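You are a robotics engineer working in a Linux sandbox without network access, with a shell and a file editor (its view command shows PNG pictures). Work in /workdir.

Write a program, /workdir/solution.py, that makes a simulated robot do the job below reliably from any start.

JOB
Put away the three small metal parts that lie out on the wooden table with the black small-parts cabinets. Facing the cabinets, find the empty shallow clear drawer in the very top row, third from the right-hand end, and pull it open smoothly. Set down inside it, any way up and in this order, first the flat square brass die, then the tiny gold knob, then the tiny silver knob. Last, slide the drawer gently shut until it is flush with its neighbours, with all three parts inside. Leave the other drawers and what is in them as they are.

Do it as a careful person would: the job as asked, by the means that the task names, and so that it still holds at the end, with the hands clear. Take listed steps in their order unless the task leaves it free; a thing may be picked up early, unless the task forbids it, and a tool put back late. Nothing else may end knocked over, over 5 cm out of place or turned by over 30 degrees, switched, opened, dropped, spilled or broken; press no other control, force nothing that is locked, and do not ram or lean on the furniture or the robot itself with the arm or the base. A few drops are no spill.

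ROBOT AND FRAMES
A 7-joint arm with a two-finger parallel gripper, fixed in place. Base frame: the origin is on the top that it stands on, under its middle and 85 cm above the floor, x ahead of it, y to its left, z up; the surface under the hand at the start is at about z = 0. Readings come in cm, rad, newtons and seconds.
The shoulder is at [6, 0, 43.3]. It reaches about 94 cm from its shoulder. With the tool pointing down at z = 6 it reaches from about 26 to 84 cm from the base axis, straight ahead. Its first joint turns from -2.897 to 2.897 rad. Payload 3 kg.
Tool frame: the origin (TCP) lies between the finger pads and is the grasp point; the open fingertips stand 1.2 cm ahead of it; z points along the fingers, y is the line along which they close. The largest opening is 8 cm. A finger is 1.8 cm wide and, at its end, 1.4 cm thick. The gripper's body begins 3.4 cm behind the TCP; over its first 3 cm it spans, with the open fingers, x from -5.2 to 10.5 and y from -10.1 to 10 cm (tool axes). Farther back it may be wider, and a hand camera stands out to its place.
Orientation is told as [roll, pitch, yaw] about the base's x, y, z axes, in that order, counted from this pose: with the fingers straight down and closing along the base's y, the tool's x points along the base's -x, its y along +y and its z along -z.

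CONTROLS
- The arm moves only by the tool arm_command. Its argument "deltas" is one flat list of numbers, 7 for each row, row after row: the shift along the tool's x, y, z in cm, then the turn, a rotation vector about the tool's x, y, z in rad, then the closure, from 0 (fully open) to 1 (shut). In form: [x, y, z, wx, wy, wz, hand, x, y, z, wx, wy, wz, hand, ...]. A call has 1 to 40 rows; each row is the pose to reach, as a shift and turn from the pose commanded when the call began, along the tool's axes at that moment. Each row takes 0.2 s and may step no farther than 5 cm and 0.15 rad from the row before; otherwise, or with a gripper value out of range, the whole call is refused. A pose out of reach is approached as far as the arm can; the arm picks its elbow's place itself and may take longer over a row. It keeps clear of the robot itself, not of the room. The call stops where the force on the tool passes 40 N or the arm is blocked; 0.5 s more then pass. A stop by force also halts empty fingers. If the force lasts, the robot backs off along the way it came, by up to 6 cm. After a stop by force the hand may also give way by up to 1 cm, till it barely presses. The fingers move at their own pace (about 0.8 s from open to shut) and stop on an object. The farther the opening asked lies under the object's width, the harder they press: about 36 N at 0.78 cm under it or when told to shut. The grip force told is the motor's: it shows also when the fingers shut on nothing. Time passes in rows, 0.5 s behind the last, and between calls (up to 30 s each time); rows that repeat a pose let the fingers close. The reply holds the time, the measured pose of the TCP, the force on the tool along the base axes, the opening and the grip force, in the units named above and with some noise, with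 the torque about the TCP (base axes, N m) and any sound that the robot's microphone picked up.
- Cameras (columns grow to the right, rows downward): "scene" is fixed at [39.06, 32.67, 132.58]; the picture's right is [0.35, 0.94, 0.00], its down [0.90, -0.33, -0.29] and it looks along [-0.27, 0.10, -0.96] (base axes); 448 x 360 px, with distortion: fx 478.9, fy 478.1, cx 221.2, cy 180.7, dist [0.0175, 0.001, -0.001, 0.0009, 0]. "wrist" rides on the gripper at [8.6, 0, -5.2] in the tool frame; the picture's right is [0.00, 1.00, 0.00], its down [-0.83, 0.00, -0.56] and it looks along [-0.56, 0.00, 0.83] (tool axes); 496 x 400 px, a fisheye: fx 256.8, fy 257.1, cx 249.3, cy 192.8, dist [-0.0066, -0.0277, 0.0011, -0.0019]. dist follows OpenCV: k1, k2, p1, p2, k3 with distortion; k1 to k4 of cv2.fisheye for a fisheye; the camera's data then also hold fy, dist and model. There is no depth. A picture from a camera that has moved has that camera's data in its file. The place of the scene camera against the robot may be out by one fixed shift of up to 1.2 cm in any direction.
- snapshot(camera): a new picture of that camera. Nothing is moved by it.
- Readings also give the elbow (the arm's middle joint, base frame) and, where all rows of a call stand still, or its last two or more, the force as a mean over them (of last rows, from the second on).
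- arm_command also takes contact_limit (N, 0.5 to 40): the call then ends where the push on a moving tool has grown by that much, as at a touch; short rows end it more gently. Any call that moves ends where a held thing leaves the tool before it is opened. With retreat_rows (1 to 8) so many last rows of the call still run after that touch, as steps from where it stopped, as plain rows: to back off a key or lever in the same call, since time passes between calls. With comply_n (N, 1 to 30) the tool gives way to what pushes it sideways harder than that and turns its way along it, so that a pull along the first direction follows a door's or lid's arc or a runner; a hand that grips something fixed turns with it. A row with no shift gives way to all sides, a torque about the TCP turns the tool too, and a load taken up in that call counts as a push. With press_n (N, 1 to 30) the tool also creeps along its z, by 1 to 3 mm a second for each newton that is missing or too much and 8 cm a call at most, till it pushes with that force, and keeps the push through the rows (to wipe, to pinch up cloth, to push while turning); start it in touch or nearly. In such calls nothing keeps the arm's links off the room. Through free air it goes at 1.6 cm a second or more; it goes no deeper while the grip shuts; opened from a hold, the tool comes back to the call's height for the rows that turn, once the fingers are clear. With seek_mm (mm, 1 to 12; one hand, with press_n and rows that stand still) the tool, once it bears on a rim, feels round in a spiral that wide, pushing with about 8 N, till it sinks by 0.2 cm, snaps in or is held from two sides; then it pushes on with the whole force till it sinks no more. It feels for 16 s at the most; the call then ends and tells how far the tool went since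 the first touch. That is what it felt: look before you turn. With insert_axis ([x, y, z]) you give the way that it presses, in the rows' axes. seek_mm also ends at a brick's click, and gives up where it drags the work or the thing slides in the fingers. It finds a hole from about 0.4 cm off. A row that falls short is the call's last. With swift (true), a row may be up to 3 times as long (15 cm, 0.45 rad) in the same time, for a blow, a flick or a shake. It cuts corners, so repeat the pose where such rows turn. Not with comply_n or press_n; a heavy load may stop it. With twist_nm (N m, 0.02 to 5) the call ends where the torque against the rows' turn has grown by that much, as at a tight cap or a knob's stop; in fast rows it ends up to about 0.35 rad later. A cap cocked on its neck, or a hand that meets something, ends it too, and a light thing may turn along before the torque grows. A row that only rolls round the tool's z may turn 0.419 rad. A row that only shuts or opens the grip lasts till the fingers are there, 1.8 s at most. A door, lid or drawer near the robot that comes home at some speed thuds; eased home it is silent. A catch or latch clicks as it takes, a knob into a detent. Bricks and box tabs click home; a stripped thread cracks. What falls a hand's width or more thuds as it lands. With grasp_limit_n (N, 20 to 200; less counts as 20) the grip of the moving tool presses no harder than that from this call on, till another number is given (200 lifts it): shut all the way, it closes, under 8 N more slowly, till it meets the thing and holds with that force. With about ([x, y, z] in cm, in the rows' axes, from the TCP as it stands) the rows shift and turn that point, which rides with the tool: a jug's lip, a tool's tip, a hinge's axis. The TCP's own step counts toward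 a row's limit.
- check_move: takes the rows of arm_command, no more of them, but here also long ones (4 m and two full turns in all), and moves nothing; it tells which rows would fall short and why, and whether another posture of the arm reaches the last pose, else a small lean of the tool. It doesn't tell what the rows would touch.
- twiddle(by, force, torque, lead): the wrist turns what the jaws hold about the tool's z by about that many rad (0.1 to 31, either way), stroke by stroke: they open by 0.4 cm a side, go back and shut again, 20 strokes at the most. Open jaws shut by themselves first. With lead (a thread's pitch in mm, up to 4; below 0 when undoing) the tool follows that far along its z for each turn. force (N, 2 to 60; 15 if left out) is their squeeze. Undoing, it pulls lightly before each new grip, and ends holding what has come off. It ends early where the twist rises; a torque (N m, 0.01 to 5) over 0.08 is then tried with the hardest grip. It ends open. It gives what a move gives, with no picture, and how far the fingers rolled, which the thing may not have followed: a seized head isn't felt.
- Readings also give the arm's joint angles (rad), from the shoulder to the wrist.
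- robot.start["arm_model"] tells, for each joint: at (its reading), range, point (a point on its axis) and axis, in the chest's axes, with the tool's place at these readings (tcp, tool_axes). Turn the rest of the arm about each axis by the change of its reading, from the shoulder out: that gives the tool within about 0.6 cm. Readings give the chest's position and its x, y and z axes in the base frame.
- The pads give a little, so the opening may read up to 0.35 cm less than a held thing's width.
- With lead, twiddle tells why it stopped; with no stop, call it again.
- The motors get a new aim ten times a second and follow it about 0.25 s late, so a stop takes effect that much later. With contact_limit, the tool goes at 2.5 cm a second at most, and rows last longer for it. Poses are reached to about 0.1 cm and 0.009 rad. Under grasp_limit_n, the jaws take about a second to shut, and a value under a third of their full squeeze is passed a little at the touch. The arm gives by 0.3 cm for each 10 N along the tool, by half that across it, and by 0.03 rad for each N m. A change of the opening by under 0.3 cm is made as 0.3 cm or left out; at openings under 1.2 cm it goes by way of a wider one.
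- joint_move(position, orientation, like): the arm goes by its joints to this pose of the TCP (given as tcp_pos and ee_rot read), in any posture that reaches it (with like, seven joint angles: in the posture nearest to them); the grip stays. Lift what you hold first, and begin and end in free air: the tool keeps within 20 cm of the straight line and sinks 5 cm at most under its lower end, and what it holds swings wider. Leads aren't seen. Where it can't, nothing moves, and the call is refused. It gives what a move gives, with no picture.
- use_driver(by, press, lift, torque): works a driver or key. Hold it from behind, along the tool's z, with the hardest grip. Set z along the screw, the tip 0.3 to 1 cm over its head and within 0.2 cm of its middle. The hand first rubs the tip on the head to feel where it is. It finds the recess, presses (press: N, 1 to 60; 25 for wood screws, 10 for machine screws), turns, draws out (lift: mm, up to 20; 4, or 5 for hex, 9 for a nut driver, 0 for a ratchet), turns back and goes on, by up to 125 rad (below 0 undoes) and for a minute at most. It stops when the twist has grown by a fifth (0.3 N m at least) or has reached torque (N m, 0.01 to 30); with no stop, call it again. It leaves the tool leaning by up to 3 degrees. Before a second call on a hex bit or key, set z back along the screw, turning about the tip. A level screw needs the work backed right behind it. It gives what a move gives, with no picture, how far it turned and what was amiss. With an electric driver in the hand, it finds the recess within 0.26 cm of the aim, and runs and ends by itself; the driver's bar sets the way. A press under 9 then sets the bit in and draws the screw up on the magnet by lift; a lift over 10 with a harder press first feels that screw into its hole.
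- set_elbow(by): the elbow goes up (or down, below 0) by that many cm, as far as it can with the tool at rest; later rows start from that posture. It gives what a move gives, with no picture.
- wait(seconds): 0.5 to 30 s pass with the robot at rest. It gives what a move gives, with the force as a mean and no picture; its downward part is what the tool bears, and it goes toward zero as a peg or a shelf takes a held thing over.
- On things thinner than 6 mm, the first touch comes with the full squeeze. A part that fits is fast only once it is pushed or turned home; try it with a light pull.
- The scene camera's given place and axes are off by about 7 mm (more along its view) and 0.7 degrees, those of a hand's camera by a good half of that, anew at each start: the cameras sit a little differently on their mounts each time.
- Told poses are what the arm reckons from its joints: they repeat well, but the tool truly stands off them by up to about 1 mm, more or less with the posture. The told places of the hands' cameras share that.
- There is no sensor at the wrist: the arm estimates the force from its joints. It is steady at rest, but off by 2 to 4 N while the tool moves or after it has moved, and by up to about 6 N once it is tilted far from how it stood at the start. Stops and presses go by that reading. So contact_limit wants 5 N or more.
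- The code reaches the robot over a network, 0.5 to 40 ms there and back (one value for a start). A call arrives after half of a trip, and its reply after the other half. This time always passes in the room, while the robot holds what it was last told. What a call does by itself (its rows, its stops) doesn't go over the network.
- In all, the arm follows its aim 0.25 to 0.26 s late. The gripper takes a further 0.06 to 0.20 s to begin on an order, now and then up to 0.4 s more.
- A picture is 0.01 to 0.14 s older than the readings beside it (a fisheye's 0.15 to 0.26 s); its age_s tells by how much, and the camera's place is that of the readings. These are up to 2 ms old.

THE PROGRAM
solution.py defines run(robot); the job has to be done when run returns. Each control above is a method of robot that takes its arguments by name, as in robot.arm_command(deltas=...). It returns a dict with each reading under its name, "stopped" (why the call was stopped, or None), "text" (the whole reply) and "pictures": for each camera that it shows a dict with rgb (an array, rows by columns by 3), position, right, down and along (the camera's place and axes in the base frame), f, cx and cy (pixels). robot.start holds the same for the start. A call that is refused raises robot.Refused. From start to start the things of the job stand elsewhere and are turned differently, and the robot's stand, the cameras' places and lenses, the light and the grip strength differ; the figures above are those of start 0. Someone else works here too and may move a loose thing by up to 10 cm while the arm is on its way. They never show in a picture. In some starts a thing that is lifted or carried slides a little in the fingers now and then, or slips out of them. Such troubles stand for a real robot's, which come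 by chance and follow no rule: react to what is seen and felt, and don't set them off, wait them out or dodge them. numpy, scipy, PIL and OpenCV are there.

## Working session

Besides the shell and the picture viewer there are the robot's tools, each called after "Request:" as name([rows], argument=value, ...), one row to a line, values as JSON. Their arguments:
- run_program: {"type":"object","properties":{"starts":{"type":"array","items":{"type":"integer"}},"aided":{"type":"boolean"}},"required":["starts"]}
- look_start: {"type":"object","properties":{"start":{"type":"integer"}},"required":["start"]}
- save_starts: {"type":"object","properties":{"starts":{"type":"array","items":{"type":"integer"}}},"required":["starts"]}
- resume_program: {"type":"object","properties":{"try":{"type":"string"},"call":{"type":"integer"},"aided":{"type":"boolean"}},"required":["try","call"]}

Start 0 reads:
clock: 0.0
tcp_pos: [1.76, 40.99, 70.55]
ee_rot: [0.004, -0.004, -0.002]
ft_force: [0.0, 0.0, 0.0]
ft_torque: [0.0, 0.0, 0.0]
width: 8.01
finger_force: 0.0
joint angles: [0.885, -0.464, 0.545, 1.74, 0.237, 1.796, 1.438]
elbow: [-2.31, -3.29, 74.69]
chest position: [0.0, 0.01, 43.3]
chest axes: [[1.0, 0.0002, 0.0], [-0.0002, 1.0, 0.0], [0.0, 0.0, 1.0]]
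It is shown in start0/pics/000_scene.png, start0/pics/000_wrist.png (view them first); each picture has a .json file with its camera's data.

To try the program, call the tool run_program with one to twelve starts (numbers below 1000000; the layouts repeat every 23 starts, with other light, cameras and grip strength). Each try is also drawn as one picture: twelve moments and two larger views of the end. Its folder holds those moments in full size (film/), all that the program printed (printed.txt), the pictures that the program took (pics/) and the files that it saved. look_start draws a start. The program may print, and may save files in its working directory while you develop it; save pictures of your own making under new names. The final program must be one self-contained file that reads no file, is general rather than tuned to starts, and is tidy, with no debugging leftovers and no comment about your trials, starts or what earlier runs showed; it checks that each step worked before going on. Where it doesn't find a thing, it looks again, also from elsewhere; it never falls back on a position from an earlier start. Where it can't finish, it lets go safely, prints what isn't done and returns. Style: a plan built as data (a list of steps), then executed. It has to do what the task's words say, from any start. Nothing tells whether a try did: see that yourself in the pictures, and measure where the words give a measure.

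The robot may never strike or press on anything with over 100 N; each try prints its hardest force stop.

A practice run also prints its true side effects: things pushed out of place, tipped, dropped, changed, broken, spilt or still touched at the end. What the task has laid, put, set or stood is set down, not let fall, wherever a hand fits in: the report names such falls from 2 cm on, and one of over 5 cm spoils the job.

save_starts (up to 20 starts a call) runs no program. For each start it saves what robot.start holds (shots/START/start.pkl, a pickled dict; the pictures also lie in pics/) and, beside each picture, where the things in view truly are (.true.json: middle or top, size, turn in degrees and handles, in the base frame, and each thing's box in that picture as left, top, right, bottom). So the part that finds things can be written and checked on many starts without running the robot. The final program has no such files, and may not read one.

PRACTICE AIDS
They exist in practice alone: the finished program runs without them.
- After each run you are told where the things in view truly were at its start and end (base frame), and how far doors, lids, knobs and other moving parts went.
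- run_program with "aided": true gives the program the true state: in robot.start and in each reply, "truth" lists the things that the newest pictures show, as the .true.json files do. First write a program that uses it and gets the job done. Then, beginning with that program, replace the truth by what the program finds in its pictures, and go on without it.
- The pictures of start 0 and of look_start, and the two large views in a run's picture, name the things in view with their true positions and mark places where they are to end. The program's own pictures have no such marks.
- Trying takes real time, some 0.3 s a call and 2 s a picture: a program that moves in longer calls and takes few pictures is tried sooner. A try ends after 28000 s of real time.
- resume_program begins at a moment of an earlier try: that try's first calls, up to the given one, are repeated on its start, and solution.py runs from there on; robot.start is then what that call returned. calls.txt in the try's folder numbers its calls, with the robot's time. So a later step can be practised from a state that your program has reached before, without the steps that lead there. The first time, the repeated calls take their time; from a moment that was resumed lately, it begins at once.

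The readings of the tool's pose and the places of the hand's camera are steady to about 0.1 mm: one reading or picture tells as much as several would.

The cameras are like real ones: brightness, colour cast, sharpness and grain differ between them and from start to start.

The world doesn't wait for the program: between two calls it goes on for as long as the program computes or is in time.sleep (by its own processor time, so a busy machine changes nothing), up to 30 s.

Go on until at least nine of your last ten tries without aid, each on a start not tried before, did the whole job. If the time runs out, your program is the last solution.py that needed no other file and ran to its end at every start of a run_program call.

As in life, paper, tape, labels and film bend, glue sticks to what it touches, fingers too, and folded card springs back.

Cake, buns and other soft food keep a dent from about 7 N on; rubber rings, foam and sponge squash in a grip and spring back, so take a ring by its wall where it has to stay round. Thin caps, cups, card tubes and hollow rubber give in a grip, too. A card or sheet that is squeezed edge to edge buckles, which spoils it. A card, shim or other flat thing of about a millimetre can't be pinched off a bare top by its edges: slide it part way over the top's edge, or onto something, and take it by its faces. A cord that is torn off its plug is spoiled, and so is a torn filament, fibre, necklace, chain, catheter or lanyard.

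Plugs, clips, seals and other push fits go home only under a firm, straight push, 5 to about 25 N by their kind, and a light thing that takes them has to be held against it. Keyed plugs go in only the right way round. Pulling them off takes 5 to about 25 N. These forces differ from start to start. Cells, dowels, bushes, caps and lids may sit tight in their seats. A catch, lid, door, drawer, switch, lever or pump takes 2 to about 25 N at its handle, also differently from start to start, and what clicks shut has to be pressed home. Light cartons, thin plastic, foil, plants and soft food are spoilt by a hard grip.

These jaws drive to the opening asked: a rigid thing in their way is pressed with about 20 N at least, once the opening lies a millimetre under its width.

```bash
cd /workdir; ls -laR . | head -50; cat start0/pics/*.json; nproc; python3 -V; pip list 2>/dev/null
```

```text
.:
total 16
drwxr-xr-x  4 agent agent 4096 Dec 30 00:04 .
drwxr-xr-x 22 root  root  4096 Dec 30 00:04 ..
drwxr-xr-x  2 agent agent 4096 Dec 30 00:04 pics
drwxr-xr-x  3 agent agent 4096 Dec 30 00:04 start0

./pics:
total 8
drwxr-xr-x 2 agent agent 4096 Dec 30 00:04 .
drwxr-xr-x 4 agent agent 4096 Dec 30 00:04 ..

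./start0:
total 12
drwxr-xr-x 3 agent agent 4096 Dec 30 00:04 .
drwxr-xr-x 4 agent agent 4096 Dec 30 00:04 ..
drwxr-xr-x 2 agent agent 4096 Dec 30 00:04 pics

./start0/pics:
total 632
drwxr-xr-x 2 agent agent   4096 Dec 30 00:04 .
drwxr-xr-x 3 agent agent   4096 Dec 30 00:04 ..
-rw-r--r-- 1 agent agent    271 Jan  1  1970 000_scene.json
-rw-r--r-- 1 agent agent 296206 Jan  1  1970 000_scene.png
-rw-r--r-- 1 agent agent    268 Jan  1  1970 000_wrist.json
-rw-r--r-- 1 agent agent 328542 Jan  1  1970 000_wrist.png
{"position": [39.06, 32.67, 132.58], "right": [0.3461, 0.9382, 0.0], "down": [0.8991, -0.3317, -0.2858], "along": [-0.2682, 0.0989, -0.9583], "f": 478.9, "cx": 221.2, "cy": 180.7, "fy": 478.1, "dist": [0.0175, 0.001, -0.001, 0.0009, 0], "model": "radial", "age_s": 0.051}{"position": [-6.97, 40.8, 75.78], "right": [0.0003, 1.0, 0.0028], "down": [0.8244, -0.0019, 0.5661], "along": [0.5661, 0.002, -0.8244], "f": 256.8, "cx": 249.3, "cy": 192.8, "fy": 257.1, "dist": [-0.0066, -0.0277, 0.0011, -0.0019], "model": "fisheye", "age_s": 0.207}2
Python 3.13.15
```

View /workdir/start0/pics/000_scene.png

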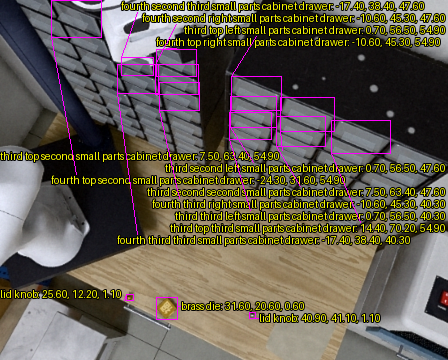

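View /workdir/start0/pics/000_wrist.png

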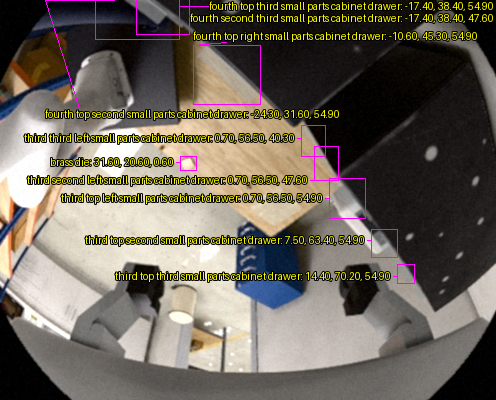

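Request:
save_starts(starts=[0,1,2,3,4,5,6,7,8,9,10,11])

```text
shots/0: start.pkl, pics/000_scene.true.json, pics/000_wrist.true.json
shots/1: start.pkl, pics/000_scene.true.json, pics/000_wrist.true.json
shots/2: start.pkl, pics/000_scene.true.json, pics/000_wrist.true.json
shots/3: start.pkl, pics/000_scene.true.json, pics/000_wrist.true.json
shots/4: start.pkl, pics/000_scene.true.json, pics/000_wrist.true.json
shots/5: start.pkl, pics/000_scene.true.json, pics/000_wrist.true.json
shots/6: start.pkl, pics/000_scene.true.json, pics/000_wrist.true.json
shots/7: start.pkl, pics/000_scene.true.json, pics/000_wrist.true.json
shots/8: start.pkl, pics/000_scene.true.json, pics/000_wrist.true.json
shots/9: start.pkl, pics/000_scene.true.json, pics/000_wrist.true.json
shots/10: start.pkl, pics/000_scene.true.json, pics/000_wrist.true.json
shots/11: start.pkl, pics/000_scene.true.json, pics/000_wrist.true.json
```

Request:
look_start(start=1)

```text
clock: 0.0
tcp_pos: [51.28, -8.61, 69.77]
ee_rot: [0.0, 0.0, 0.0]
ft_force: [0.0, 0.0, 0.0]
ft_torque: [0.0, 0.0, 0.0]
width: 8.0
finger_force: 0.1
joint angles: [-0.134, -0.23, -0.044, 1.634, -0.01, 1.738, -0.178]
elbow: [6.7, -0.52, 76.01]
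chest position: [0.0, 0.0, 43.31]
chest axes: [[1.0, 0.0, 0.0], [0.0, 1.0, 0.0], [0.0, 0.0, 1.0]]
pictures: runs/002_start1/pics/000_scene.png, runs/002_start1/pics/000_wrist.png
```

Request:
save_starts(starts=[12,13,14,15,16,17,18,19,20,21,22])

```text
shots/12: start.pkl, pics/000_scene.true.json, pics/000_wrist.true.json
shots/13: start.pkl, pics/000_scene.true.json, pics/000_wrist.true.json
shots/14: start.pkl, pics/000_scene.true.json, pics/000_wrist.true.json
shots/15: start.pkl, pics/000_scene.true.json, pics/000_wrist.true.json
shots/16: start.pkl, pics/000_scene.true.json, pics/000_wrist.true.json
shots/17: start.pkl, pics/000_scene.true.json, pics/000_wrist.true.json
shots/18: start.pkl, pics/000_scene.true.json, pics/000_wrist.true.json
shots/19: start.pkl, pics/000_scene.true.json, pics/000_wrist.true.json
shots/20: start.pkl, pics/000_scene.true.json, pics/000_wrist.true.json
shots/21: start.pkl, pics/000_scene.true.json, pics/000_wrist.true.json
shots/22: start.pkl, pics/000_scene.true.json, pics/000_wrist.true.json
```

```bash
cd /workdir; ls shots/0 shots/0/pics; cat shots/0/pics/000_scene.true.json; echo; cat shots/0/pics/000_wrist.true.json | head -c 3000; python3 -c "
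import pickle
d=pickle.load(open('shots/0/start.pkl','rb'))
for k,v in d.items():
    if k!='pictures': print(k,v)
for k,v in d['pictures'].items():
    print(k,{a:(b if a!='rgb' else b.shape) for a,b in v.items()})
"
```

```text
shots/0:
pics
start.pkl

shots/0/pics:
000_scene.json
000_scene.png
000_scene.true.json
000_wrist.json
000_wrist.png
000_wrist.true.json
{"time_s": 0.0, "things": [{"name": "third top second small parts cabinet drawer", "centre": [7.5, 63.4, 54.9], "handles": [[13.4, 57.5, 56.5]], "moves": "slides", "axis": [0.71, -0.71, 0.0], "now": 0.0, "shut_open": [0.0, 12.5], "box": [280, 97, 334, 131]}, {"name": "brass die", "centre": [31.6, 20.6, 0.6], "size": [4.0, 4.0, 1.2], "yaw": -157.0, "tilt": 0, "foot_top_z": [0.0, 1.2], "box": [156, 297, 177, 319]}, {"name": "lid knob", "centre": [25.6, 12.2, 1.1], "size": [1.6, 1.5, 2.2], "yaw": 170.0, "tilt": 0, "foot_top_z": [0.0, 2.2], "box": [126, 294, 133, 300]}, {"name": "lid knob", "centre": [40.9, 41.1, 1.1], "size": [1.6, 1.5, 2.2], "yaw": 135.0, "tilt": 0, "foot_top_z": [0.0, 2.2], "box": [249, 312, 255, 318]}, {"name": "fourth top right small parts cabinet drawer", "centre": [-10.6, 45.3, 54.9], "handles": [[-4.7, 39.4, 56.5]], "moves": "slides", "axis": [0.71, -0.71, 0.0], "now": 0.0, "shut_open": [0.0, 12.5], "box": [156, 49, 196, 76]}, {"name": "third top left small parts cabinet drawer", "centre": [0.7, 56.5, 54.9], "handles": [[6.5, 50.7, 56.5]], "moves": "slides", "axis": [0.71, -0.71, 0.0], "now": 0.0, "shut_open": [0.0, 12.5], "box": [231, 76, 281, 110]}, {"name": "fourth top third small parts cabinet drawer", "centre": [-17.4, 38.4, 54.9], "handles": [[-11.6, 32.6, 56.5]], "moves": "slides", "axis": [0.71, -0.71, 0.0], "now": 0.0, "shut_open": [0.0, 12.5]}, {"name": "fourth second right small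 parts cabinet drawer", "centre": [-10.6, 45.3, 47.6], "handles": [[-4.7, 39.4, 49.2]], "moves": "slides", "axis": [0.71, -0.71, 0.0], "now": 0.0, "shut_open": [0.0, 12.5], "box": [155, 64, 198, 94]}, {"name": "third second left small parts cabinet drawer", "centre": [0.7, 56.5, 47.6], "handles": [[6.5, 50.7, 49.2]], "moves": "slides", "axis": [0.71, -0.71, 0.0], "now": 0.0, "shut_open": [0.0, 12.5], "box": [230, 96, 276, 127]}, {"name": "fourth second third small parts cabinet drawer", "centre": [-17.4, 38.4, 47.6], "handles": [[-11.6, 32.6, 49.2]], "moves": "slides", "axis": [0.71, -0.71, 0.0], "now": 0.0, "shut_open": [0.0, 12.5], "box": [121, 57, 153, 75]}, {"name": "fourth top second small parts cabinet drawer", "centre": [-24.3, 31.6, 54.9], "handles": [[-18.4, 25.7, 56.5]], "moves": "slides", "axis": [0.71, -0.71, 0.0], "now": 0.0, "shut_open": [0.0, 12.5], "box": [51, 0, 101, 37]}, {"name": "third second second small parts cabinet drawer", "centre": [7.5, 63.4, 47.6], "handles": [[13.4, 57.5, 49.2]], "moves": "slides", "axis": [0.71, -0.71, 0.0], "now": 0.0, "shut_open": [0.0, 12.5], "box": [276, 116, 325, 146]}, {"name": "fourth third right small parts cabinet drawer", "centre": [-10.6, 45.3, 40.3], "handles": [[-4.7, 39.4, 41.9]], "moves": "slides", "axis": [0.71, -0.71, 0.0], "now": 0.0, "shut_open": [0.0, 12.5], "box": [159, 82, 199, 110]}, {"name": "third third left small parts cabinet drawer", "centre": [0.7, 56.5, 40.3], "handles": [[6.5, 50.7, 41.9]], "moves": "slides", "axis": [0.71, -0.71, 0.0], "now": 0.0, "shut_open": [0.0, 12.5], "box": [229, 112, 271, 139]}, {"name": "third top third small parts cabinet drawer", "centre": [14.4, 70.2, 54.9], "handles": [[20.2, 64.4, 56.5]], "moves": "slides", "axis": [0.71, -0.71, 0.0], "now": 0.0, "shut_open": [0.0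, 12.5], "box": [331, 120, 390, 153]}, {"name": "fourth third third small parts cabinet drawer", "centre": [-17.4, 38.4, 40.3], "handles": [[-11.6, 32.6, 41.9]], "moves": "slides", "axis": [0.71, -0.71, 0.0], "now": 0.0, "shut_open": [0.0, 12.5], "box": [117, 64, 158, 93]}]}
{"time_s": 0.0, "things": [{"name": "third top second small parts cabinet drawer", "centre": [7.5, 63.4, 54.9], "handles": [[13.4, 57.5, 56.5]], "moves": "slides", "axis": [0.71, -0.71, 0.0], "now": 0.0, "shut_open": [0.0, 12.5], "box": [371, 229, 397, 257]}, {"name": "brass die", "centre": [31.6, 20.6, 0.6], "size": [4.0, 4.0, 1.2], "yaw": -157.0, "tilt": 0, "foot_top_z": [0.0, 1.2], "box": [180, 156, 196, 170]}, {"name": "lid knob", "centre": [25.6, 12.2, 1.1], "size": [1.6, 1.5, 2.2], "yaw": 170.0, "tilt": 0, "foot_top_z": [0.0, 2.2]}, {"name": "lid knob", "centre": [40.9, 41.1, 1.1], "size": [1.6, 1.5, 2.2], "yaw": 135.0, "tilt": 0, "foot_top_z": [0.0, 2.2]}, {"name": "fourth top right small parts cabinet drawer", "centre": [-10.6, 45.3, 54.9], "handles": [[-4.7, 39.4, 56.5]], "moves": "slides", "axis": [0.71, -0.71, 0.0], "now": 0.0, "shut_open": [0.0, 12.5], "box": [193, 45, 260, 104]}, {"name": "third top left small parts cabinet drawer", "centre": [0.7, 56.5, 54.9], "handles": [[6.5, 50.7, 56.5]], "moves": "slides", "axis": [0.71, -0.71, 0.0], "now": 0.0, "shut_open": [0.0, 12.5], "box": [329, 178, 365, 218]}, {"name": "fourth top third small parts cabinet drawer", "centre": [-17.4, 38.4, 54.9], "handles": [[-11.6, 32.6, 56.5]], "moves": "slides", "axis": [0.71, -0.71, 0.0], "now": 0.0, "shut_open": [0.0, 12.5], "box": [95, -32, 179, 39]}, {"name": "fourth second right small parts cabinet drawer", "centre": [-10.6, 45.3, 47.6], "handles": [[-4.7, 39.4, 49.2]], "moves": "slides", "axis": [0.71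, -0.71, 0.0], "now": 0.0, "shut_open": [0.0, 12.5]}, {"name": "third second left small parts cabinet drawer", "centre": [0.7, 56.5, 47.6], "handles": [[6.5, 50.7, 49.2]], "moves": "slides", "axis": [0.71, -0.71, 0.0], "now": 0.0, "shut_open": [0.0, 12.5], "box": [314, 146, 338, 180]}, {"name": "fourth second third small parts cabinet drawer", "centre": [-17.4, 38.4, 47.6], "handles": [[-11.6, 32.6, 49.2]], "moves": "slides", "axis": [0.71, -0.71, 0.0], "now": 0.0, "shut_open": [0.0, 12.5], "box": [136, -10, 189, 34]}, {"name": "fourth top second small parts cabinet drawer", "centre": [-24.3, 31.6, 54.9], "handles": [[-18.4, 25.7, 56.5]], "moves": "slides", "axis": [0.71, -0.71, 0.0], "now": 0.0, "shut_open": [0.0, 12.5], "box": [45, -56, 114, 0]}, {"name": "third second second small parts cabinet drawer", "centre": [7.5, 63.4, 47.6], "handles": [[13.4, 57.5, 49.2]], "moves": "slides", "axis": [0.71, -0.71, 0.0], "now": 0.0, "shut_open": [0.0, 12.5]}, {"name": "fourth third right small parts cabinet drawer", "centre": [-10.6, 45.3, 40.3], "handles": [[-4.7, 39.4, 41.9]], "moves": "slides", "axis": [0.71, -0.71, 0.0], "now": 0.0, "shut_open": [0.0, 12.5]}, {"name": "third third left small parts cabinet drawer", "centre": [0.7, 56.5, 40.3], "handles": [[6.5, 50.7, 41.9]], "moves": "slides", "axis": [0.71, -0.71, 0.0], "now": 0.0, "shut_open": [0.0, 12.5], "box": [301, 125, 325, 156]}, {"name": "third top third small parts cabinet drawer", "centre": [14.stopped None
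text clock: 0.0
tcp_pos: [1.76, 40.99, 70.55]
ee_rot: [0.004, -0.004, -0.002]
ft_force: [0.0, 0.0, 0.0]
ft_torque: [0.0, 0.0, 0.0]
width: 8.01
finger_force: 0.0
joint angles: [0.885, -0.464, 0.545, 1.74, 0.237, 1.796, 1.438]
elbow: [-2.31, -3.29, 74.69]
chest position: [0.0, 0.01, 43.3]
chest axes: [[1.0, 0.0002, 0.0], [-0.0002, 1.0, 0.0], [0.0, 0.0, 1.0]]
clock 0.0
tcp_pos [1.76, 40.99, 70.55]
ee_rot [0.004, -0.004, -0.002]
ft_force [0.0, 0.0, 0.0]
ft_torque [0.0, 0.0, 0.0]
width 8.01
finger_force 0.0
joint angles [0.885, -0.464, 0.545, 1.74, 0.237, 1.796, 1.438]
elbow [-2.31, -3.29, 74.69]
chest position [0.0, 0.01, 43.3]
chest axes [[1.0, 0.0002, 0.0], [-0.0002, 1.0, 0.0], [0.0, 0.0, 1.0]]
arm_model {'at': [0.88488, -0.46338, 0.54524, 1.73922, 0.23719, 1.79577, 1.4385], 'range': [[-2.86234, 2.86234], [-1.72788, 1.72788], [-2.86234, 2.86234], [0.10472, 3.03687], [-2.86234, 2.86234], [-0.57596, 3.12414], [-3.64774, 2.07694]], 'point': [[6.0, 0.0, 0.0], [6.0, 0.0, 0.0], [-2.95, -10.93, 28.27], [-2.26, -3.34, 31.42], [0.52, 32.19, 47.94], [0.52, 32.19, 47.94], [1.73, 40.95, 37.27]], 'axis': [[0.0, 0.0, 1.0], [-0.7738, 0.6334, 0.0], [-0.2831, -0.3459, 0.8945], [-0.9555, 0.1825, -0.2318], [0.1294, 0.9653, 0.2268], [-0.991, 0.1336, -0.0031], [0.0036, 0.0034, -1.0]], 'slides': [False, False, False, False, False, False, False], 'tcp': [1.77, 40.98, 27.27], 'tool_axes': [[-1.0, 0.0017, -0.0036], [0.0017, 1.0, 0.0034], [0.0036, 0.0034, -1.0]]}
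scene {'position': array([ 39.06,  32.67, 132.58]), 'right': array([0.3461, 0.9382, 0.    ]), 'down': array([ 0.8991, -0.3317, -0.2858]), 'along': array([-0.2682,  0.0989, -0.9583]), 'f': 478.9, 'cx': 221.2, 'cy': 180.7, 'fy': 478.1, 'dist': array([ 0.0175,  0.001 , -0.001 ,  0.0009,  0.    ]), 'model': 'radial', 'age_s': 0.051, 'rgb': (360, 448, 3)}
wrist {'position': array([-6.97, 40.8 , 75.78]), 'right': array([3.0e-04, 1.0e+00, 2.8e-03]), 'down': array([ 0.8244, -0.0019,  0.5661]), 'along': array([ 0.5661,  0.002 , -0.8244]), 'f': 256.8, 'cx': 249.3, 'cy': 192.8, 'fy': 257.1, 'dist': array([-0.0066, -0.0277,  0.0011, -0.0019]), 'model': 'fisheye', 'age_s': 0.207, 'rgb': (400, 496, 3)}
```

```bash
cd /workdir; cat > tools_show.py <<'E'
import pickle,json,numpy as np,cv2
ims=[];ws=[]
for s in range(23):
    d=pickle.load(open(f'shots/{s}/start.pkl','rb'))
    t={x['name']+str(i if 'knob' in x['name'] else ''):x for c in('scene','wrist') for i,x in enumerate(json.load(open(f'shots/{s}/pics/000_{c}.true.json'))['things'])}
    print(s,d['tcp_pos'],d['ee_rot'],'cam',d['pictures']['scene']['position'],d['pictures']['scene']['along'],'chest',d['chest position'])
    for k,x in t.items():
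        if 'drawer' not in k: print('    ',k,x['centre'],x['size'],x['yaw'],x['tilt'],x.get('box'))
    for k,x in t.items():
        if 'top' in k: print('    ',k,x['centre'],x['handles'],x['axis'],x['now'])
    for L,c in((ims,'scene'),(ws,'wrist')):
        im=d['pictures'][c]['rgb'][:,:,::-1].copy(); cv2.putText(im,str(s),(5,25),0,0.8,(0,0,255),2);L.append(im)
for L,n in((ims,'scene'),(ws,'wrist')):
    L.append(np.zeros_like(L[0]))
    for j in range(2):
        cv2.imwrite(f'/tmp/{n}{j}.png',np.vstack([np.hstack(L[j*12+i*4:j*12+i*4+4]) for i in range(3)]))
E
python3 tools_show.py
```

```text
0 [1.76, 40.99, 70.55] [0.004, -0.004, -0.002] cam [ 39.06  32.67 132.58] [-0.2682  0.0989 -0.9583] chest [0.0, 0.01, 43.3]
     brass die [31.6, 20.6, 0.6] [4.0, 4.0, 1.2] -157.0 0 [180, 156, 196, 170]
     lid knob2 [25.6, 12.2, 1.1] [1.6, 1.5, 2.2] 170.0 0 None
     lid knob3 [40.9, 41.1, 1.1] [1.6, 1.5, 2.2] 135.0 0 None
     third top second small parts cabinet drawer [7.5, 63.4, 54.9] [[13.4, 57.5, 56.5]] [0.71, -0.71, 0.0] 0.0
     fourth top right small parts cabinet drawer [-10.6, 45.3, 54.9] [[-4.7, 39.4, 56.5]] [0.71, -0.71, 0.0] 0.0
     third top left small parts cabinet drawer [0.7, 56.5, 54.9] [[6.5, 50.7, 56.5]] [0.71, -0.71, 0.0] 0.0
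     fourth top third small parts cabinet drawer [-17.4, 38.4, 54.9] [[-11.6, 32.6, 56.5]] [0.71, -0.71, 0.0] 0.0
     fourth top second small parts cabinet drawer [-24.3, 31.6, 54.9] [[-18.4, 25.7, 56.5]] [0.71, -0.71, 0.0] 0.0
     third top third small parts cabinet drawer [14.4, 70.2, 54.9] [[20.2, 64.4, 56.5]] [0.71, -0.71, 0.0] 0.0
1 [51.28, -8.61, 69.77] [0.0, 0.0, 0.0] cam [ 27.34 -10.53 130.18] [ 0.0027  0.0924 -0.9957] chest [0.0, 0.0, 43.31]
     brass die [19.1, -24.3, 0.6] [4.0, 4.0, 1.2] -178.0 0 [182, -36, 202, -21]
     lid knob2 [31.6, -27.8, 1.1] [1.6, 1.5, 2.2] -120.0 0 [176, 7, 184, 14]
     lid knob3 [7.8, -20.0, 1.1] [1.6, 1.5, 2.2] 167.0 0 [205, -62, 212, -56]
     third top second small parts cabinet drawer [49.2, 6.6, 54.9] [[43.4, 0.7, 56.5]] [-0.71, -0.71, 0.0] 0.0
     third top third small parts cabinet drawer [56.1, -0.3, 54.9] [[50.2, -6.1, 56.5]] [-0.71, -0.71, 0.0] 0.0
     third top right small parts cabinet drawer [63.0, -7.1, 54.9] [[57.1, -13.0, 56.5]] [-0.71, -0.71, 0.0] 0.0
     third top left small parts cabinet drawer [42.4, 13.5, 54.9] [[36.5, 7.6, 56.5]] [-0.71, -0.71, 0.0] 0.0
2 [18.85, 36.49, 75.59] [0.0, 0.0, -0.001] cam [ 27.16  15.32 131.38] [-0.0752  0.037  -0.9965] chest [0.01, 0.01, 43.28]
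     brass die [26.0, -0.2, 0.6] [4.0, 4.0, 1.2] -30.0 0 [130, 88, 146, 106]
     lid knob2 [30.9, -1.8, 1.1] [1.6, 1.5, 2.2] -2.0 0 None
     third top second small parts cabinet drawer [30.2, 39.5, 54.9] [[30.2, 31.2, 56.5]] [0.0, -1.0, 0.0] 0.0
     third top left small parts cabinet drawer [20.5, 39.5, 54.9] [[20.5, 31.2, 56.5]] [0.0, -1.0, 0.0] 0.0
     fourth top right small parts cabinet drawer [4.6, 39.5, 54.9] [[4.6, 31.2, 56.5]] [0.0, -1.0, 0.0] 0.0
     third top third small parts cabinet drawer [39.9, 39.5, 54.9] [[39.9, 31.2, 56.5]] [0.0, -1.0, 0.0] 0.0
     fourth top third small parts cabinet drawer [-5.1, 39.5, 54.9] [[-5.1, 31.2, 56.5]] [0.0, -1.0, 0.0] 0.0
     third top right small parts cabinet drawer [49.6, 39.5, 54.9] [[49.6, 31.2, 56.5]] [0.0, -1.0, 0.0] 0.0
3 [47.8, 0.17, 71.76] [0.0, 0.002, 0.0] cam [  7.29  22.25 128.78] [ 0.3611 -0.0358 -0.9318] chest [0.0, 0.0, 43.3]
     brass die [38.2, -3.5, 0.6] [4.0, 4.0, 1.2] 38.0 0 [224, 28, 244, 46]
     lid knob3 [29.4, -6.2, 1.1] [1.6, 1.5, 2.2] 80.0 0 [221, 6, 228, 12]
     lid knob4 [25.9, 8.9, 1.1] [1.6, 1.5, 2.2] -74.0 0 [275, -5, 282, 1]
     lid knob6 [49.9, 39.6, 54.3] [1.6, 1.5, 2.2] 180.0 0 [489, 159, 500, 174]
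     third top second small parts cabinet drawer [40.2, 39.5, 54.9] [[40.2, 31.2, 56.5]] [0.0, -1.0, 0.0] 0.0Traceback (most recent call last):
  File "/workdir/tools_show.py", line 10, in <module>
    if 'top' in k: print('    ',k,x['centre'],x['handles'],x['axis'],x['now'])
                                  ~^^^^^^^^^^
KeyError: 'centre'
```

View /tmp/scene0.png

```text
The path /tmp/scene0.png does not exist. Please provide a valid path.
```

View /tmp/scene1.png

```text
The path /tmp/scene1.png does not exist. Please provide a valid path.
```

View /tmp/wrist0.png

```text
The path /tmp/wrist0.png does not exist. Please provide a valid path.
```

```bash
cd /workdir; cat > tools_show.py <<'E'
import pickle,json,numpy as np,cv2
ims=[];ws=[]
for s in range(23):
    d=pickle.load(open(f'shots/{s}/start.pkl','rb'))
    t=json.load(open(f'shots/{s}/pics/000_scene.true.json'))['things']
    print(s,d['tcp_pos'],'cam',d['pictures']['scene']['position'],d['pictures']['scene']['along'])
    for x in t:
        if 'drawer' not in x['name']: print('    ',{k:v for k,v in x.items() if k not in('tilt','foot_top_z')})
    for x in t:
        if 'top third' in x['name'] and 'handles' in x: print('    ',x['name'],x['handles'],x['axis'],x['now'],x.get('box'))
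    for L,c in((ims,'scene'),(ws,'wrist')):
        im=d['pictures'][c]['rgb'][:,:,::-1].copy(); cv2.putText(im,str(s),(5,25),0,0.8,(0,0,255),2);L.append(im)
for L,n in((ims,'scene'),(ws,'wrist')):
    L.append(np.zeros_like(L[0]))
    for j in range(2):
        cv2.imwrite(f'/tmp/{n}{j}.png',np.vstack([np.hstack(L[j*12+i*4:j*12+i*4+4]) for i in range(3)]))
E
python3 tools_show.py
```

```text
0 [1.76, 40.99, 70.55] cam [ 39.06  32.67 132.58] [-0.2682  0.0989 -0.9583]
     {'name': 'brass die', 'centre': [31.6, 20.6, 0.6], 'size': [4.0, 4.0, 1.2], 'yaw': -157.0, 'box': [156, 297, 177, 319]}
     {'name': 'lid knob', 'centre': [25.6, 12.2, 1.1], 'size': [1.6, 1.5, 2.2], 'yaw': 170.0, 'box': [126, 294, 133, 300]}
     {'name': 'lid knob', 'centre': [40.9, 41.1, 1.1], 'size': [1.6, 1.5, 2.2], 'yaw': 135.0, 'box': [249, 312, 255, 318]}
     fourth top third small parts cabinet drawer [[-11.6, 32.6, 56.5]] [0.71, -0.71, 0.0] 0.0 None
     third top third small parts cabinet drawer [[20.2, 64.4, 56.5]] [0.71, -0.71, 0.0] 0.0 [331, 120, 390, 153]
1 [51.28, -8.61, 69.77] cam [ 27.34 -10.53 130.18] [ 0.0027  0.0924 -0.9957]
     {'name': 'brass die', 'centre': [19.1, -24.3, 0.6], 'size': [4.0, 4.0, 1.2], 'yaw': -178.0, 'box': [180, 263, 196, 279]}
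     {'name': 'lid knob', 'centre': [31.6, -27.8, 1.1], 'size': [1.6, 1.5, 2.2], 'yaw': -120.0, 'box': [233, 279, 238, 286]}
     {'name': 'lid knob', 'centre': [7.8, -20.0, 1.1], 'size': [1.6, 1.5, 2.2], 'yaw': 167.0, 'box': [142, 253, 148, 260]}
     third top third small parts cabinet drawer [[50.2, -6.1, 56.5]] [-0.71, -0.71, 0.0] 0.0 None
2 [18.85, 36.49, 75.59] cam [ 27.16  15.32 131.38] [-0.0752  0.037  -0.9965]
     {'name': 'brass die', 'centre': [26.0, -0.2, 0.6], 'size': [4.0, 4.0, 1.2], 'yaw': -30.0, 'box': [161, 232, 176, 247]}
     {'name': 'lid knob', 'centre': [30.9, -1.8, 1.1], 'size': [1.6, 1.5, 2.2], 'yaw': -2.0, 'box': [168, 255, 173, 261]}
     third top third small parts cabinet drawer [[39.9, 31.2, 56.5]] [0.0, -1.0, 0.0] 0.0 [337, 213, 371, 266]
     fourth top third small parts cabinet drawer [[-5.1, 31.2, 56.5]] [0.0, -1.0, 0.0] 0.0 [221, -1, 241, 23]
3 [47.8, 0.17, 71.76] cam [  7.29  22.25 128.78] [ 0.3611 -0.0358 -0.9318]
     {'name': 'brass die', 'centre': [38.2, -3.5, 0.6], 'size': [4.0, 4.0, 1.2], 'yaw': 38.0, 'box': [297, 228, 318, 248]}
     {'name': 'lid knob', 'centre': [29.4, -6.2, 1.1], 'size': [1.6, 1.5, 2.2], 'yaw': 80.0, 'box': [319, 265, 327, 272]}
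     {'name': 'lid knob', 'centre': [25.9, 8.9, 1.1], 'size': [1.6, 1.5, 2.2], 'yaw': -74.0, 'box': [265, 284, 271, 291]}
     {'name': 'lid knob', 'centre': [49.9, 39.6, 54.3], 'size': [1.6, 1.5, 2.2], 'yaw': 180.0}
     third top third small parts cabinet drawer [[49.9, 31.2, 56.5]] [0.0, -1.0, 0.0] 0.0 [139, 84, 152, 140]
4 [32.6, 24.92, 78.53] cam [ 75.31 -47.19 111.51] [-0.5497  0.619  -0.561 ]
     {'name': 'brass die', 'centre': [25.9, 25.3, 0.6], 'size': [4.0, 4.0, 1.2], 'yaw': -48.0, 'box': [245, 297, 258, 309]}
     {'name': 'lid knob', 'centre': [26.3, 41.4, 1.1], 'size': [1.6, 1.5, 2.2], 'yaw': -50.0, 'box': [277, 273, 281, 279]}
     {'name': 'lid knob', 'centre': [29.7, 20.9, 1.1], 'size': [1.6, 1.5, 2.2], 'yaw': -100.0, 'box': [250, 313, 254, 321]}
5 [53.48, 4.27, 69.69] cam [ 60.9   23.03 131.27] [-0.3104 -0.0919 -0.9462]
     {'name': 'brass die', 'centre': [33.5, 1.0, 0.6], 'size': [4.0, 4.0, 1.2], 'yaw': 45.0, 'box': [165, 214, 184, 233]}
     {'name': 'lid knob', 'centre': [54.0, -6.8, 1.1], 'size': [1.6, 1.5, 2.2], 'yaw': -155.0, 'box': [118, 283, 126, 290]}
     {'name': 'lid knob', 'centre': [53.4, 2.6, 1.1], 'size': [1.6, 1.5, 2.2], 'yaw': -31.0, 'box': [152, 291, 159, 298]}
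     {'name': 'lid knob', 'centre': [59.9, 39.6, 54.3], 'size': [1.6, 1.5, 2.2], 'yaw': 180.0}
     {'name': 'lid knob', 'centre': [40.5, 39.6, 47.0], 'size': [1.6, 1.5, 2.2], 'yaw': 180.0}
     third top third small parts cabinet drawer [[59.9, 31.2, 56.5]] [0.0, -1.0, 0.0] 0.0 [272, 330, 294, 362]
6 [39.24, 25.88, 69.73] cam [ 92.42 -25.5   85.87] [-0.755   0.4578 -0.4695]
     {'name': 'brass die', 'centre': [20.9, -5.5, 0.6], 'size': [4.0, 4.0, 1.2], 'yaw': 18.0, 'box': [151, 300, 169, 316]}
     {'name': 'lid knob', 'centre': [39.7, 11.7, 1.1], 'size': [1.6, 1.5, 2.2], 'yaw': -146.0, 'box': [232, 322, 237, 331]}
     {'name': 'lid knob', 'centre': [11.1, 10.7, 1.1], 'size': [1.6, 1.5, 2.2], 'yaw': 69.0, 'box': [189, 268, 193, 274]}
     third top third small parts cabinet drawer [[39.9, 31.2, 56.5]] [0.0, -1.0, 0.0] 0.0 [293, 133, 319, 165]
7 [17.47, 37.18, 76.56] cam [108.82 -32.5  124.36] [-0.6743  0.3722 -0.6378]
     {'name': 'brass die', 'centre': [37.0, 8.9, 0.6], 'size': [4.0, 4.0, 1.2], 'yaw': 156.0, 'box': [217, 317, 232, 332]}
     {'name': 'lid knob', 'centre': [11.1, -8.1, 1.1], 'size': [1.6, 1.5, 2.2], 'yaw': 27.0, 'box': [138, 282, 143, 288]}
     {'name': 'lid knob', 'centre': [16.1, 4.2, 1.1], 'size': [1.6, 1.5, 2.2], 'yaw': 61.0, 'box': [179, 278, 184, 284]}
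     third top third small parts cabinet drawer [[39.9, 31.2, 56.5]] [0.0, -1.0, 0.0] 0.0 [305, 142, 331, 180]
     fourth top third small parts cabinet drawer [[-5.1, 31.2, 56.5]] [0.0, -1.0, 0.0] 0.0 [218, 69, 234, 98]
8 [38.8, 29.65, 76.31] cam [ 18.78  39.4  133.31] [-0.1427 -0.032  -0.9893]
     {'name': 'brass die', 'centre': [26.4, 14.3, 0.6], 'size': [4.0, 4.0, 1.2], 'yaw': -153.0, 'box': [115, 242, 133, 260]}
     {'name': 'lid knob', 'centre': [33.2, 27.5, 1.1], 'size': [1.6, 1.5, 2.2], 'yaw': 159.0, 'box': [162, 283, 169, 290]}
     {'name': 'lid knob', 'centre': [21.8, 36.4, 1.1], 'size': [1.6, 1.5, 2.2], 'yaw': -163.0, 'box': [204, 249, 210, 256]}
9 [-10.2, 37.03, 72.63] cam [ 32.67  47.85 130.81] [-0.2984 -0.0604 -0.9525]
     {'name': 'brass die', 'centre': [20.9, 33.4, 0.6], 'size': [4.0, 4.0, 1.2], 'yaw': -98.0, 'box': [161, 265, 181, 284]}
     {'name': 'lid knob', 'centre': [22.2, 19.2, 1.1], 'size': [1.6, 1.5, 2.2], 'yaw': 56.0, 'box': [114, 266, 121, 272]}
     {'name': 'lid knob', 'centre': [19.9, 14.1, 1.1], 'size': [1.6, 1.5, 2.2], 'yaw': -69.0, 'box': [98, 253, 105, 260]}
     fourth top third small parts cabinet drawer [[-11.6, 32.6, 56.5]] [0.71, -0.71, 0.0] 0.0 [165, 25, 197, 77]
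10 [29.7, 28.47, 77.84] cam [ 79.99  59.18 111.19] [-0.6237 -0.2244 -0.7488]
     {'name': 'brass die', 'centre': [52.3, 39.3, 0.6], 'size': [4.0, 4.0, 1.2], 'yaw': -44.0, 'box': [185, 309, 199, 325]}
     {'name': 'lid knob', 'centre': [31.7, 42.4, 1.1], 'size': [1.6, 1.5, 2.2], 'yaw': -14.0, 'box': [218, 265, 222, 270]}
11 [44.35, 19.66, 77.15] cam [87.   45.29 93.64] [-0.8    -0.1812 -0.5719]
     {'name': 'brass die', 'centre': [29.5, 23.5, 0.6], 'size': [4.0, 4.0, 1.2], 'yaw': 129.0, 'box': [188, 295, 204, 311]}
     {'name': 'lid knob', 'centre': [35.9, 38.0, 1.1], 'size': [1.6, 1.5, 2.2], 'yaw': -49.0, 'box': [231, 325, 237, 332]}
     {'name': 'lid knob', 'centre': [19.4, 22.3, 1.1], 'size': [1.6, 1.5, 2.2], 'yaw': -65.0, 'box': [198, 275, 202, 281]}
12 [-5.89, -40.59, 77.97] cam [ 14.25 -43.2  128.61] [ 0.0848  0.2673 -0.9599]
     {'name': 'brass die', 'centre': [8.8, -40.3, 0.6], 'size': [4.0, 4.0, 1.2], 'yaw': -61.0, 'box': [186, 304, 207, 325]}
     {'name': 'lid knob', 'centre': [0.0, -21.8, 1.1], 'size': [1.6, 1.5, 2.2], 'yaw': 130.0, 'box': [142, 253, 148, 260]}
     {'name': 'lid knob', 'centre': [10.9, -21.9, 1.1], 'size': [1.6, 1.5, 2.2], 'yaw': -134.0, 'box': [182, 241, 187, 248]}
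13 [37.06, -20.88, 79.72] cam [ 13.31 -21.72 129.86] [ 0.063   0.0231 -0.9977]
     {'name': 'brass die', 'centre': [5.0, -33.3, 0.6], 'size': [4.0, 4.0, 1.2], 'yaw': -160.0, 'box': [243, 249, 258, 265]}
     {'name': 'lid knob', 'centre': [11.6, -20.8, 1.1], 'size': [1.6, 1.5, 2.2], 'yaw': -138.0, 'box': [211, 215, 218, 220]}
     {'name': 'lid knob', 'centre': [6.8, -39.7, 1.1], 'size': [1.6, 1.5, 2.2], 'yaw': 9.0, 'box': [272, 255, 279, 262]}
     third top third small parts cabinet drawer [[31.2, -39.8, 56.5]] [-1.0, 0.0, 0.0] 0.0 [340, 123, 403, 152]
     fourth top third small parts cabinet drawer [[31.2, 5.2, 56.5]] [-1.0, 0.0, 0.0] 0.0 [73, 27, 130, 56]
14 [26.18, 33.31, 77.76] cam [ 46.89  16.58 126.59] [-0.2918  0.0705 -0.9539]
     {'name': 'brass die', 'centre': [28.3, 2.3, 0.6], 'size': [4.0, 4.0, 1.2], 'yaw': 51.0, 'box': [146, 258, 167, 278]}
     {'name': 'lid knob', 'centre': [31.9, 9.3, 1.1], 'size': [1.6, 1.5, 2.2], 'yaw': 116.0, 'box': [182, 272, 189, 278]}
     {'name': 'lid knob', 'centre': [26.1, 7.9, 1.1], 'size': [1.6, 1.5, 2.2], 'yaw': 126.0, 'box': [173, 252, 179, 258]}
     fourth top third small parts cabinet drawer [[4.9, 31.2, 56.5]] [0.0, -1.0, 0.0] 0.0 [246, 19, 260, 53]
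     third top third small parts cabinet drawer [[49.9, 31.2, 56.5]] [0.0, -1.0, 0.0] 0.0 [326, 290, 358, 355]
15 [29.09, 28.86, 79.73] cam [ -8.47  18.66 127.89] [ 0.226   0.2145 -0.9502]
     {'name': 'brass die', 'centre': [30.8, 30.8, 0.6], 'size': [4.0, 4.0, 1.2], 'yaw': -150.0, 'box': [283, 183, 300, 201]}
     {'name': 'lid knob', 'centre': [25.5, 18.2, 1.1], 'size': [1.6, 1.5, 2.2], 'yaw': -17.0, 'box': [311, 234, 318, 241]}
     {'name': 'lid knob', 'centre': [25.4, 38.4, 1.1], 'size': [1.6, 1.5, 2.2], 'yaw': -61.0, 'box': [254, 184, 260, 191]}
16 [44.56, 15.33, 73.02] cam [ 27.71  48.16 129.93] [-0.1703 -0.1153 -0.9786]
     {'name': 'brass die', 'centre': [25.3, 26.7, 0.6], 'size': [4.0, 4.0, 1.2], 'yaw': 68.0, 'box': [146, 219, 166, 240]}
     {'name': 'lid knob', 'centre': [44.3, 33.5, 1.1], 'size': [1.6, 1.5, 2.2], 'yaw': -88.0, 'box': [132, 301, 139, 308]}
     {'name': 'lid knob', 'centre': [39.6, 44.0, 1.1], 'size': [1.6, 1.5, 2.2], 'yaw': 9.0, 'box': [175, 308, 182, 315]}
17 [35.36, 20.81, 78.05] cam [ 57.22   7.83 126.22] [-0.2135  0.1417 -0.9666]
     {'name': 'brass die', 'centre': [36.5, 7.3, 0.6], 'size': [4.0, 4.0, 1.2], 'yaw': -160.0, 'box': [162, 228, 183, 249]}
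     {'name': 'lid knob', 'centre': [47.8, 0.5, 1.1], 'size': [1.6, 1.5, 2.2], 'yaw': 23.0, 'box': [170, 287, 177, 294]}
     {'name': 'lid knob', 'centre': [44.6, 11.6, 1.1], 'size': [1.6, 1.5, 2.2], 'yaw': 60.0, 'box': [200, 253, 207, 259]}
     fourth top third small parts cabinet drawer [[14.9, 31.2, 56.5]] [0.0, -1.0, 0.0] 0.0 None
     third top third small parts cabinet drawer [[59.9, 31.2, 56.5]] [0.0, -1.0, 0.0] 0.0 [348, 197, 397, 253]
18 [41.41, 11.28, 70.53] cam [  68.92 -112.17  143.58] [-0.2719  0.7264 -0.6312]
     {'name': 'brass die', 'centre': [48.5, -8.8, 0.6], 'size': [4.0, 4.0, 1.2], 'yaw': 95.0, 'box': [268, 309, 282, 322]}
     {'name': 'lid knob', 'centre': [31.2, 4.3, 1.1], 'size': [1.6, 1.5, 2.2], 'yaw': 38.0, 'box': [238, 272, 242, 278]}
     {'name': 'lid knob', 'centre': [36.5, 11.9, 1.1], 'size': [1.6, 1.5, 2.2], 'yaw': 132.0, 'box': [258, 262, 262, 267]}
     {'name': 'lid knob', 'centre': [34.9, 39.6, 54.3], 'size': [1.6, 1.5, 2.2], 'yaw': -180.0}
     third top third small parts cabinet drawer [[34.8, 31.2, 56.5]] [0.0, -1.0, 0.0] 0.0 [267, 105, 293, 126]
19 [24.21, 33.15, 79.96] cam [119.55 -20.06 114.36] [-0.7705  0.2769 -0.5741]
     {'name': 'brass die', 'centre': [29.0, -1.2, 0.6], 'size': [4.0, 4.0, 1.2], 'yaw': 9.0, 'box': [168, 300, 185, 316]}
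     {'name': 'lid knob', 'centre': [11.2, -7.9, 1.1], 'size': [1.6, 1.5, 2.2], 'yaw': -146.0, 'box': [140, 269, 145, 275]}
     {'name': 'lid knob', 'centre': [31.0, -8.3, 1.1], 'size': [1.6, 1.5, 2.2], 'yaw': -125.0, 'box': [152, 315, 158, 322]}
     third top third small parts cabinet drawer [[39.9, 31.2, 56.5]] [0.0, -1.0, 0.0] 0.0 [300, 132, 323, 171]
     fourth top third small parts cabinet drawer [[-5.1, 31.2, 56.5]] [0.0, -1.0, 0.0] 0.0 [233, 67, 247, 94]
20 [8.69, 32.43, 72.76] cam [ 46.17 -32.7  113.34] [-0.2833  0.5778 -0.7654]
     {'name': 'brass die', 'centre': [29.4, -2.2, 0.6], 'size': [4.0, 4.0, 1.2], 'yaw': 44.0, 'box': [208, 311, 224, 327]}
     {'name': 'lid knob', 'centre': [54.1, 11.9, 1.1], 'size': [1.6, 1.5, 2.2], 'yaw': 64.0, 'box': [299, 310, 304, 317]}
     fourth top third small parts cabinet drawer [[-5.1, 31.2, 56.5]] [0.0, -1.0, 0.0] 0.0 [147, 79, 176, 105]
     third top third small parts cabinet drawer [[39.9, 31.2, 56.5]] [0.0, -1.0, 0.0] 0.0 [294, 125, 335, 154]
21 [35.48, 27.67, 78.55] cam [ 11.7   28.1  129.53] [-0.0555  0.1506 -0.987 ]
     {'name': 'brass die', 'centre': [18.6, 29.5, 0.6], 'size': [4.0, 4.0, 1.2], 'yaw': -51.0, 'box': [237, 253, 255, 272]}
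     {'name': 'lid knob', 'centre': [32.8, 42.3, 1.1], 'size': [1.6, 1.5, 2.2], 'yaw': 178.0, 'box': [309, 232, 315, 238]}
     {'name': 'lid knob', 'centre': [33.6, 37.5, 1.1], 'size': [1.6, 1.5, 2.2], 'yaw': -93.0, 'box': [306, 250, 313, 256]}
22 [46.07, 0.35, 77.43] cam [ 12.13  26.56 128.32] [ 0.2447 -0.1181 -0.9624]
     {'name': 'brass die', 'centre': [29.6, 7.8, 0.6], 'size': [4.0, 4.0, 1.2], 'yaw': -137.0, 'box': [237, 219, 256, 238]}
     {'name': 'lid knob', 'centre': [38.5, 7.9, 1.1], 'size': [1.6, 1.5, 2.2], 'yaw': -44.0, 'box': [228, 196, 235, 203]}
     {'name': 'lid knob', 'centre': [23.3, 8.2, 1.1], 'size': [1.6, 1.5, 2.2], 'yaw': 159.0, 'box': [253, 247, 259, 253]}
```

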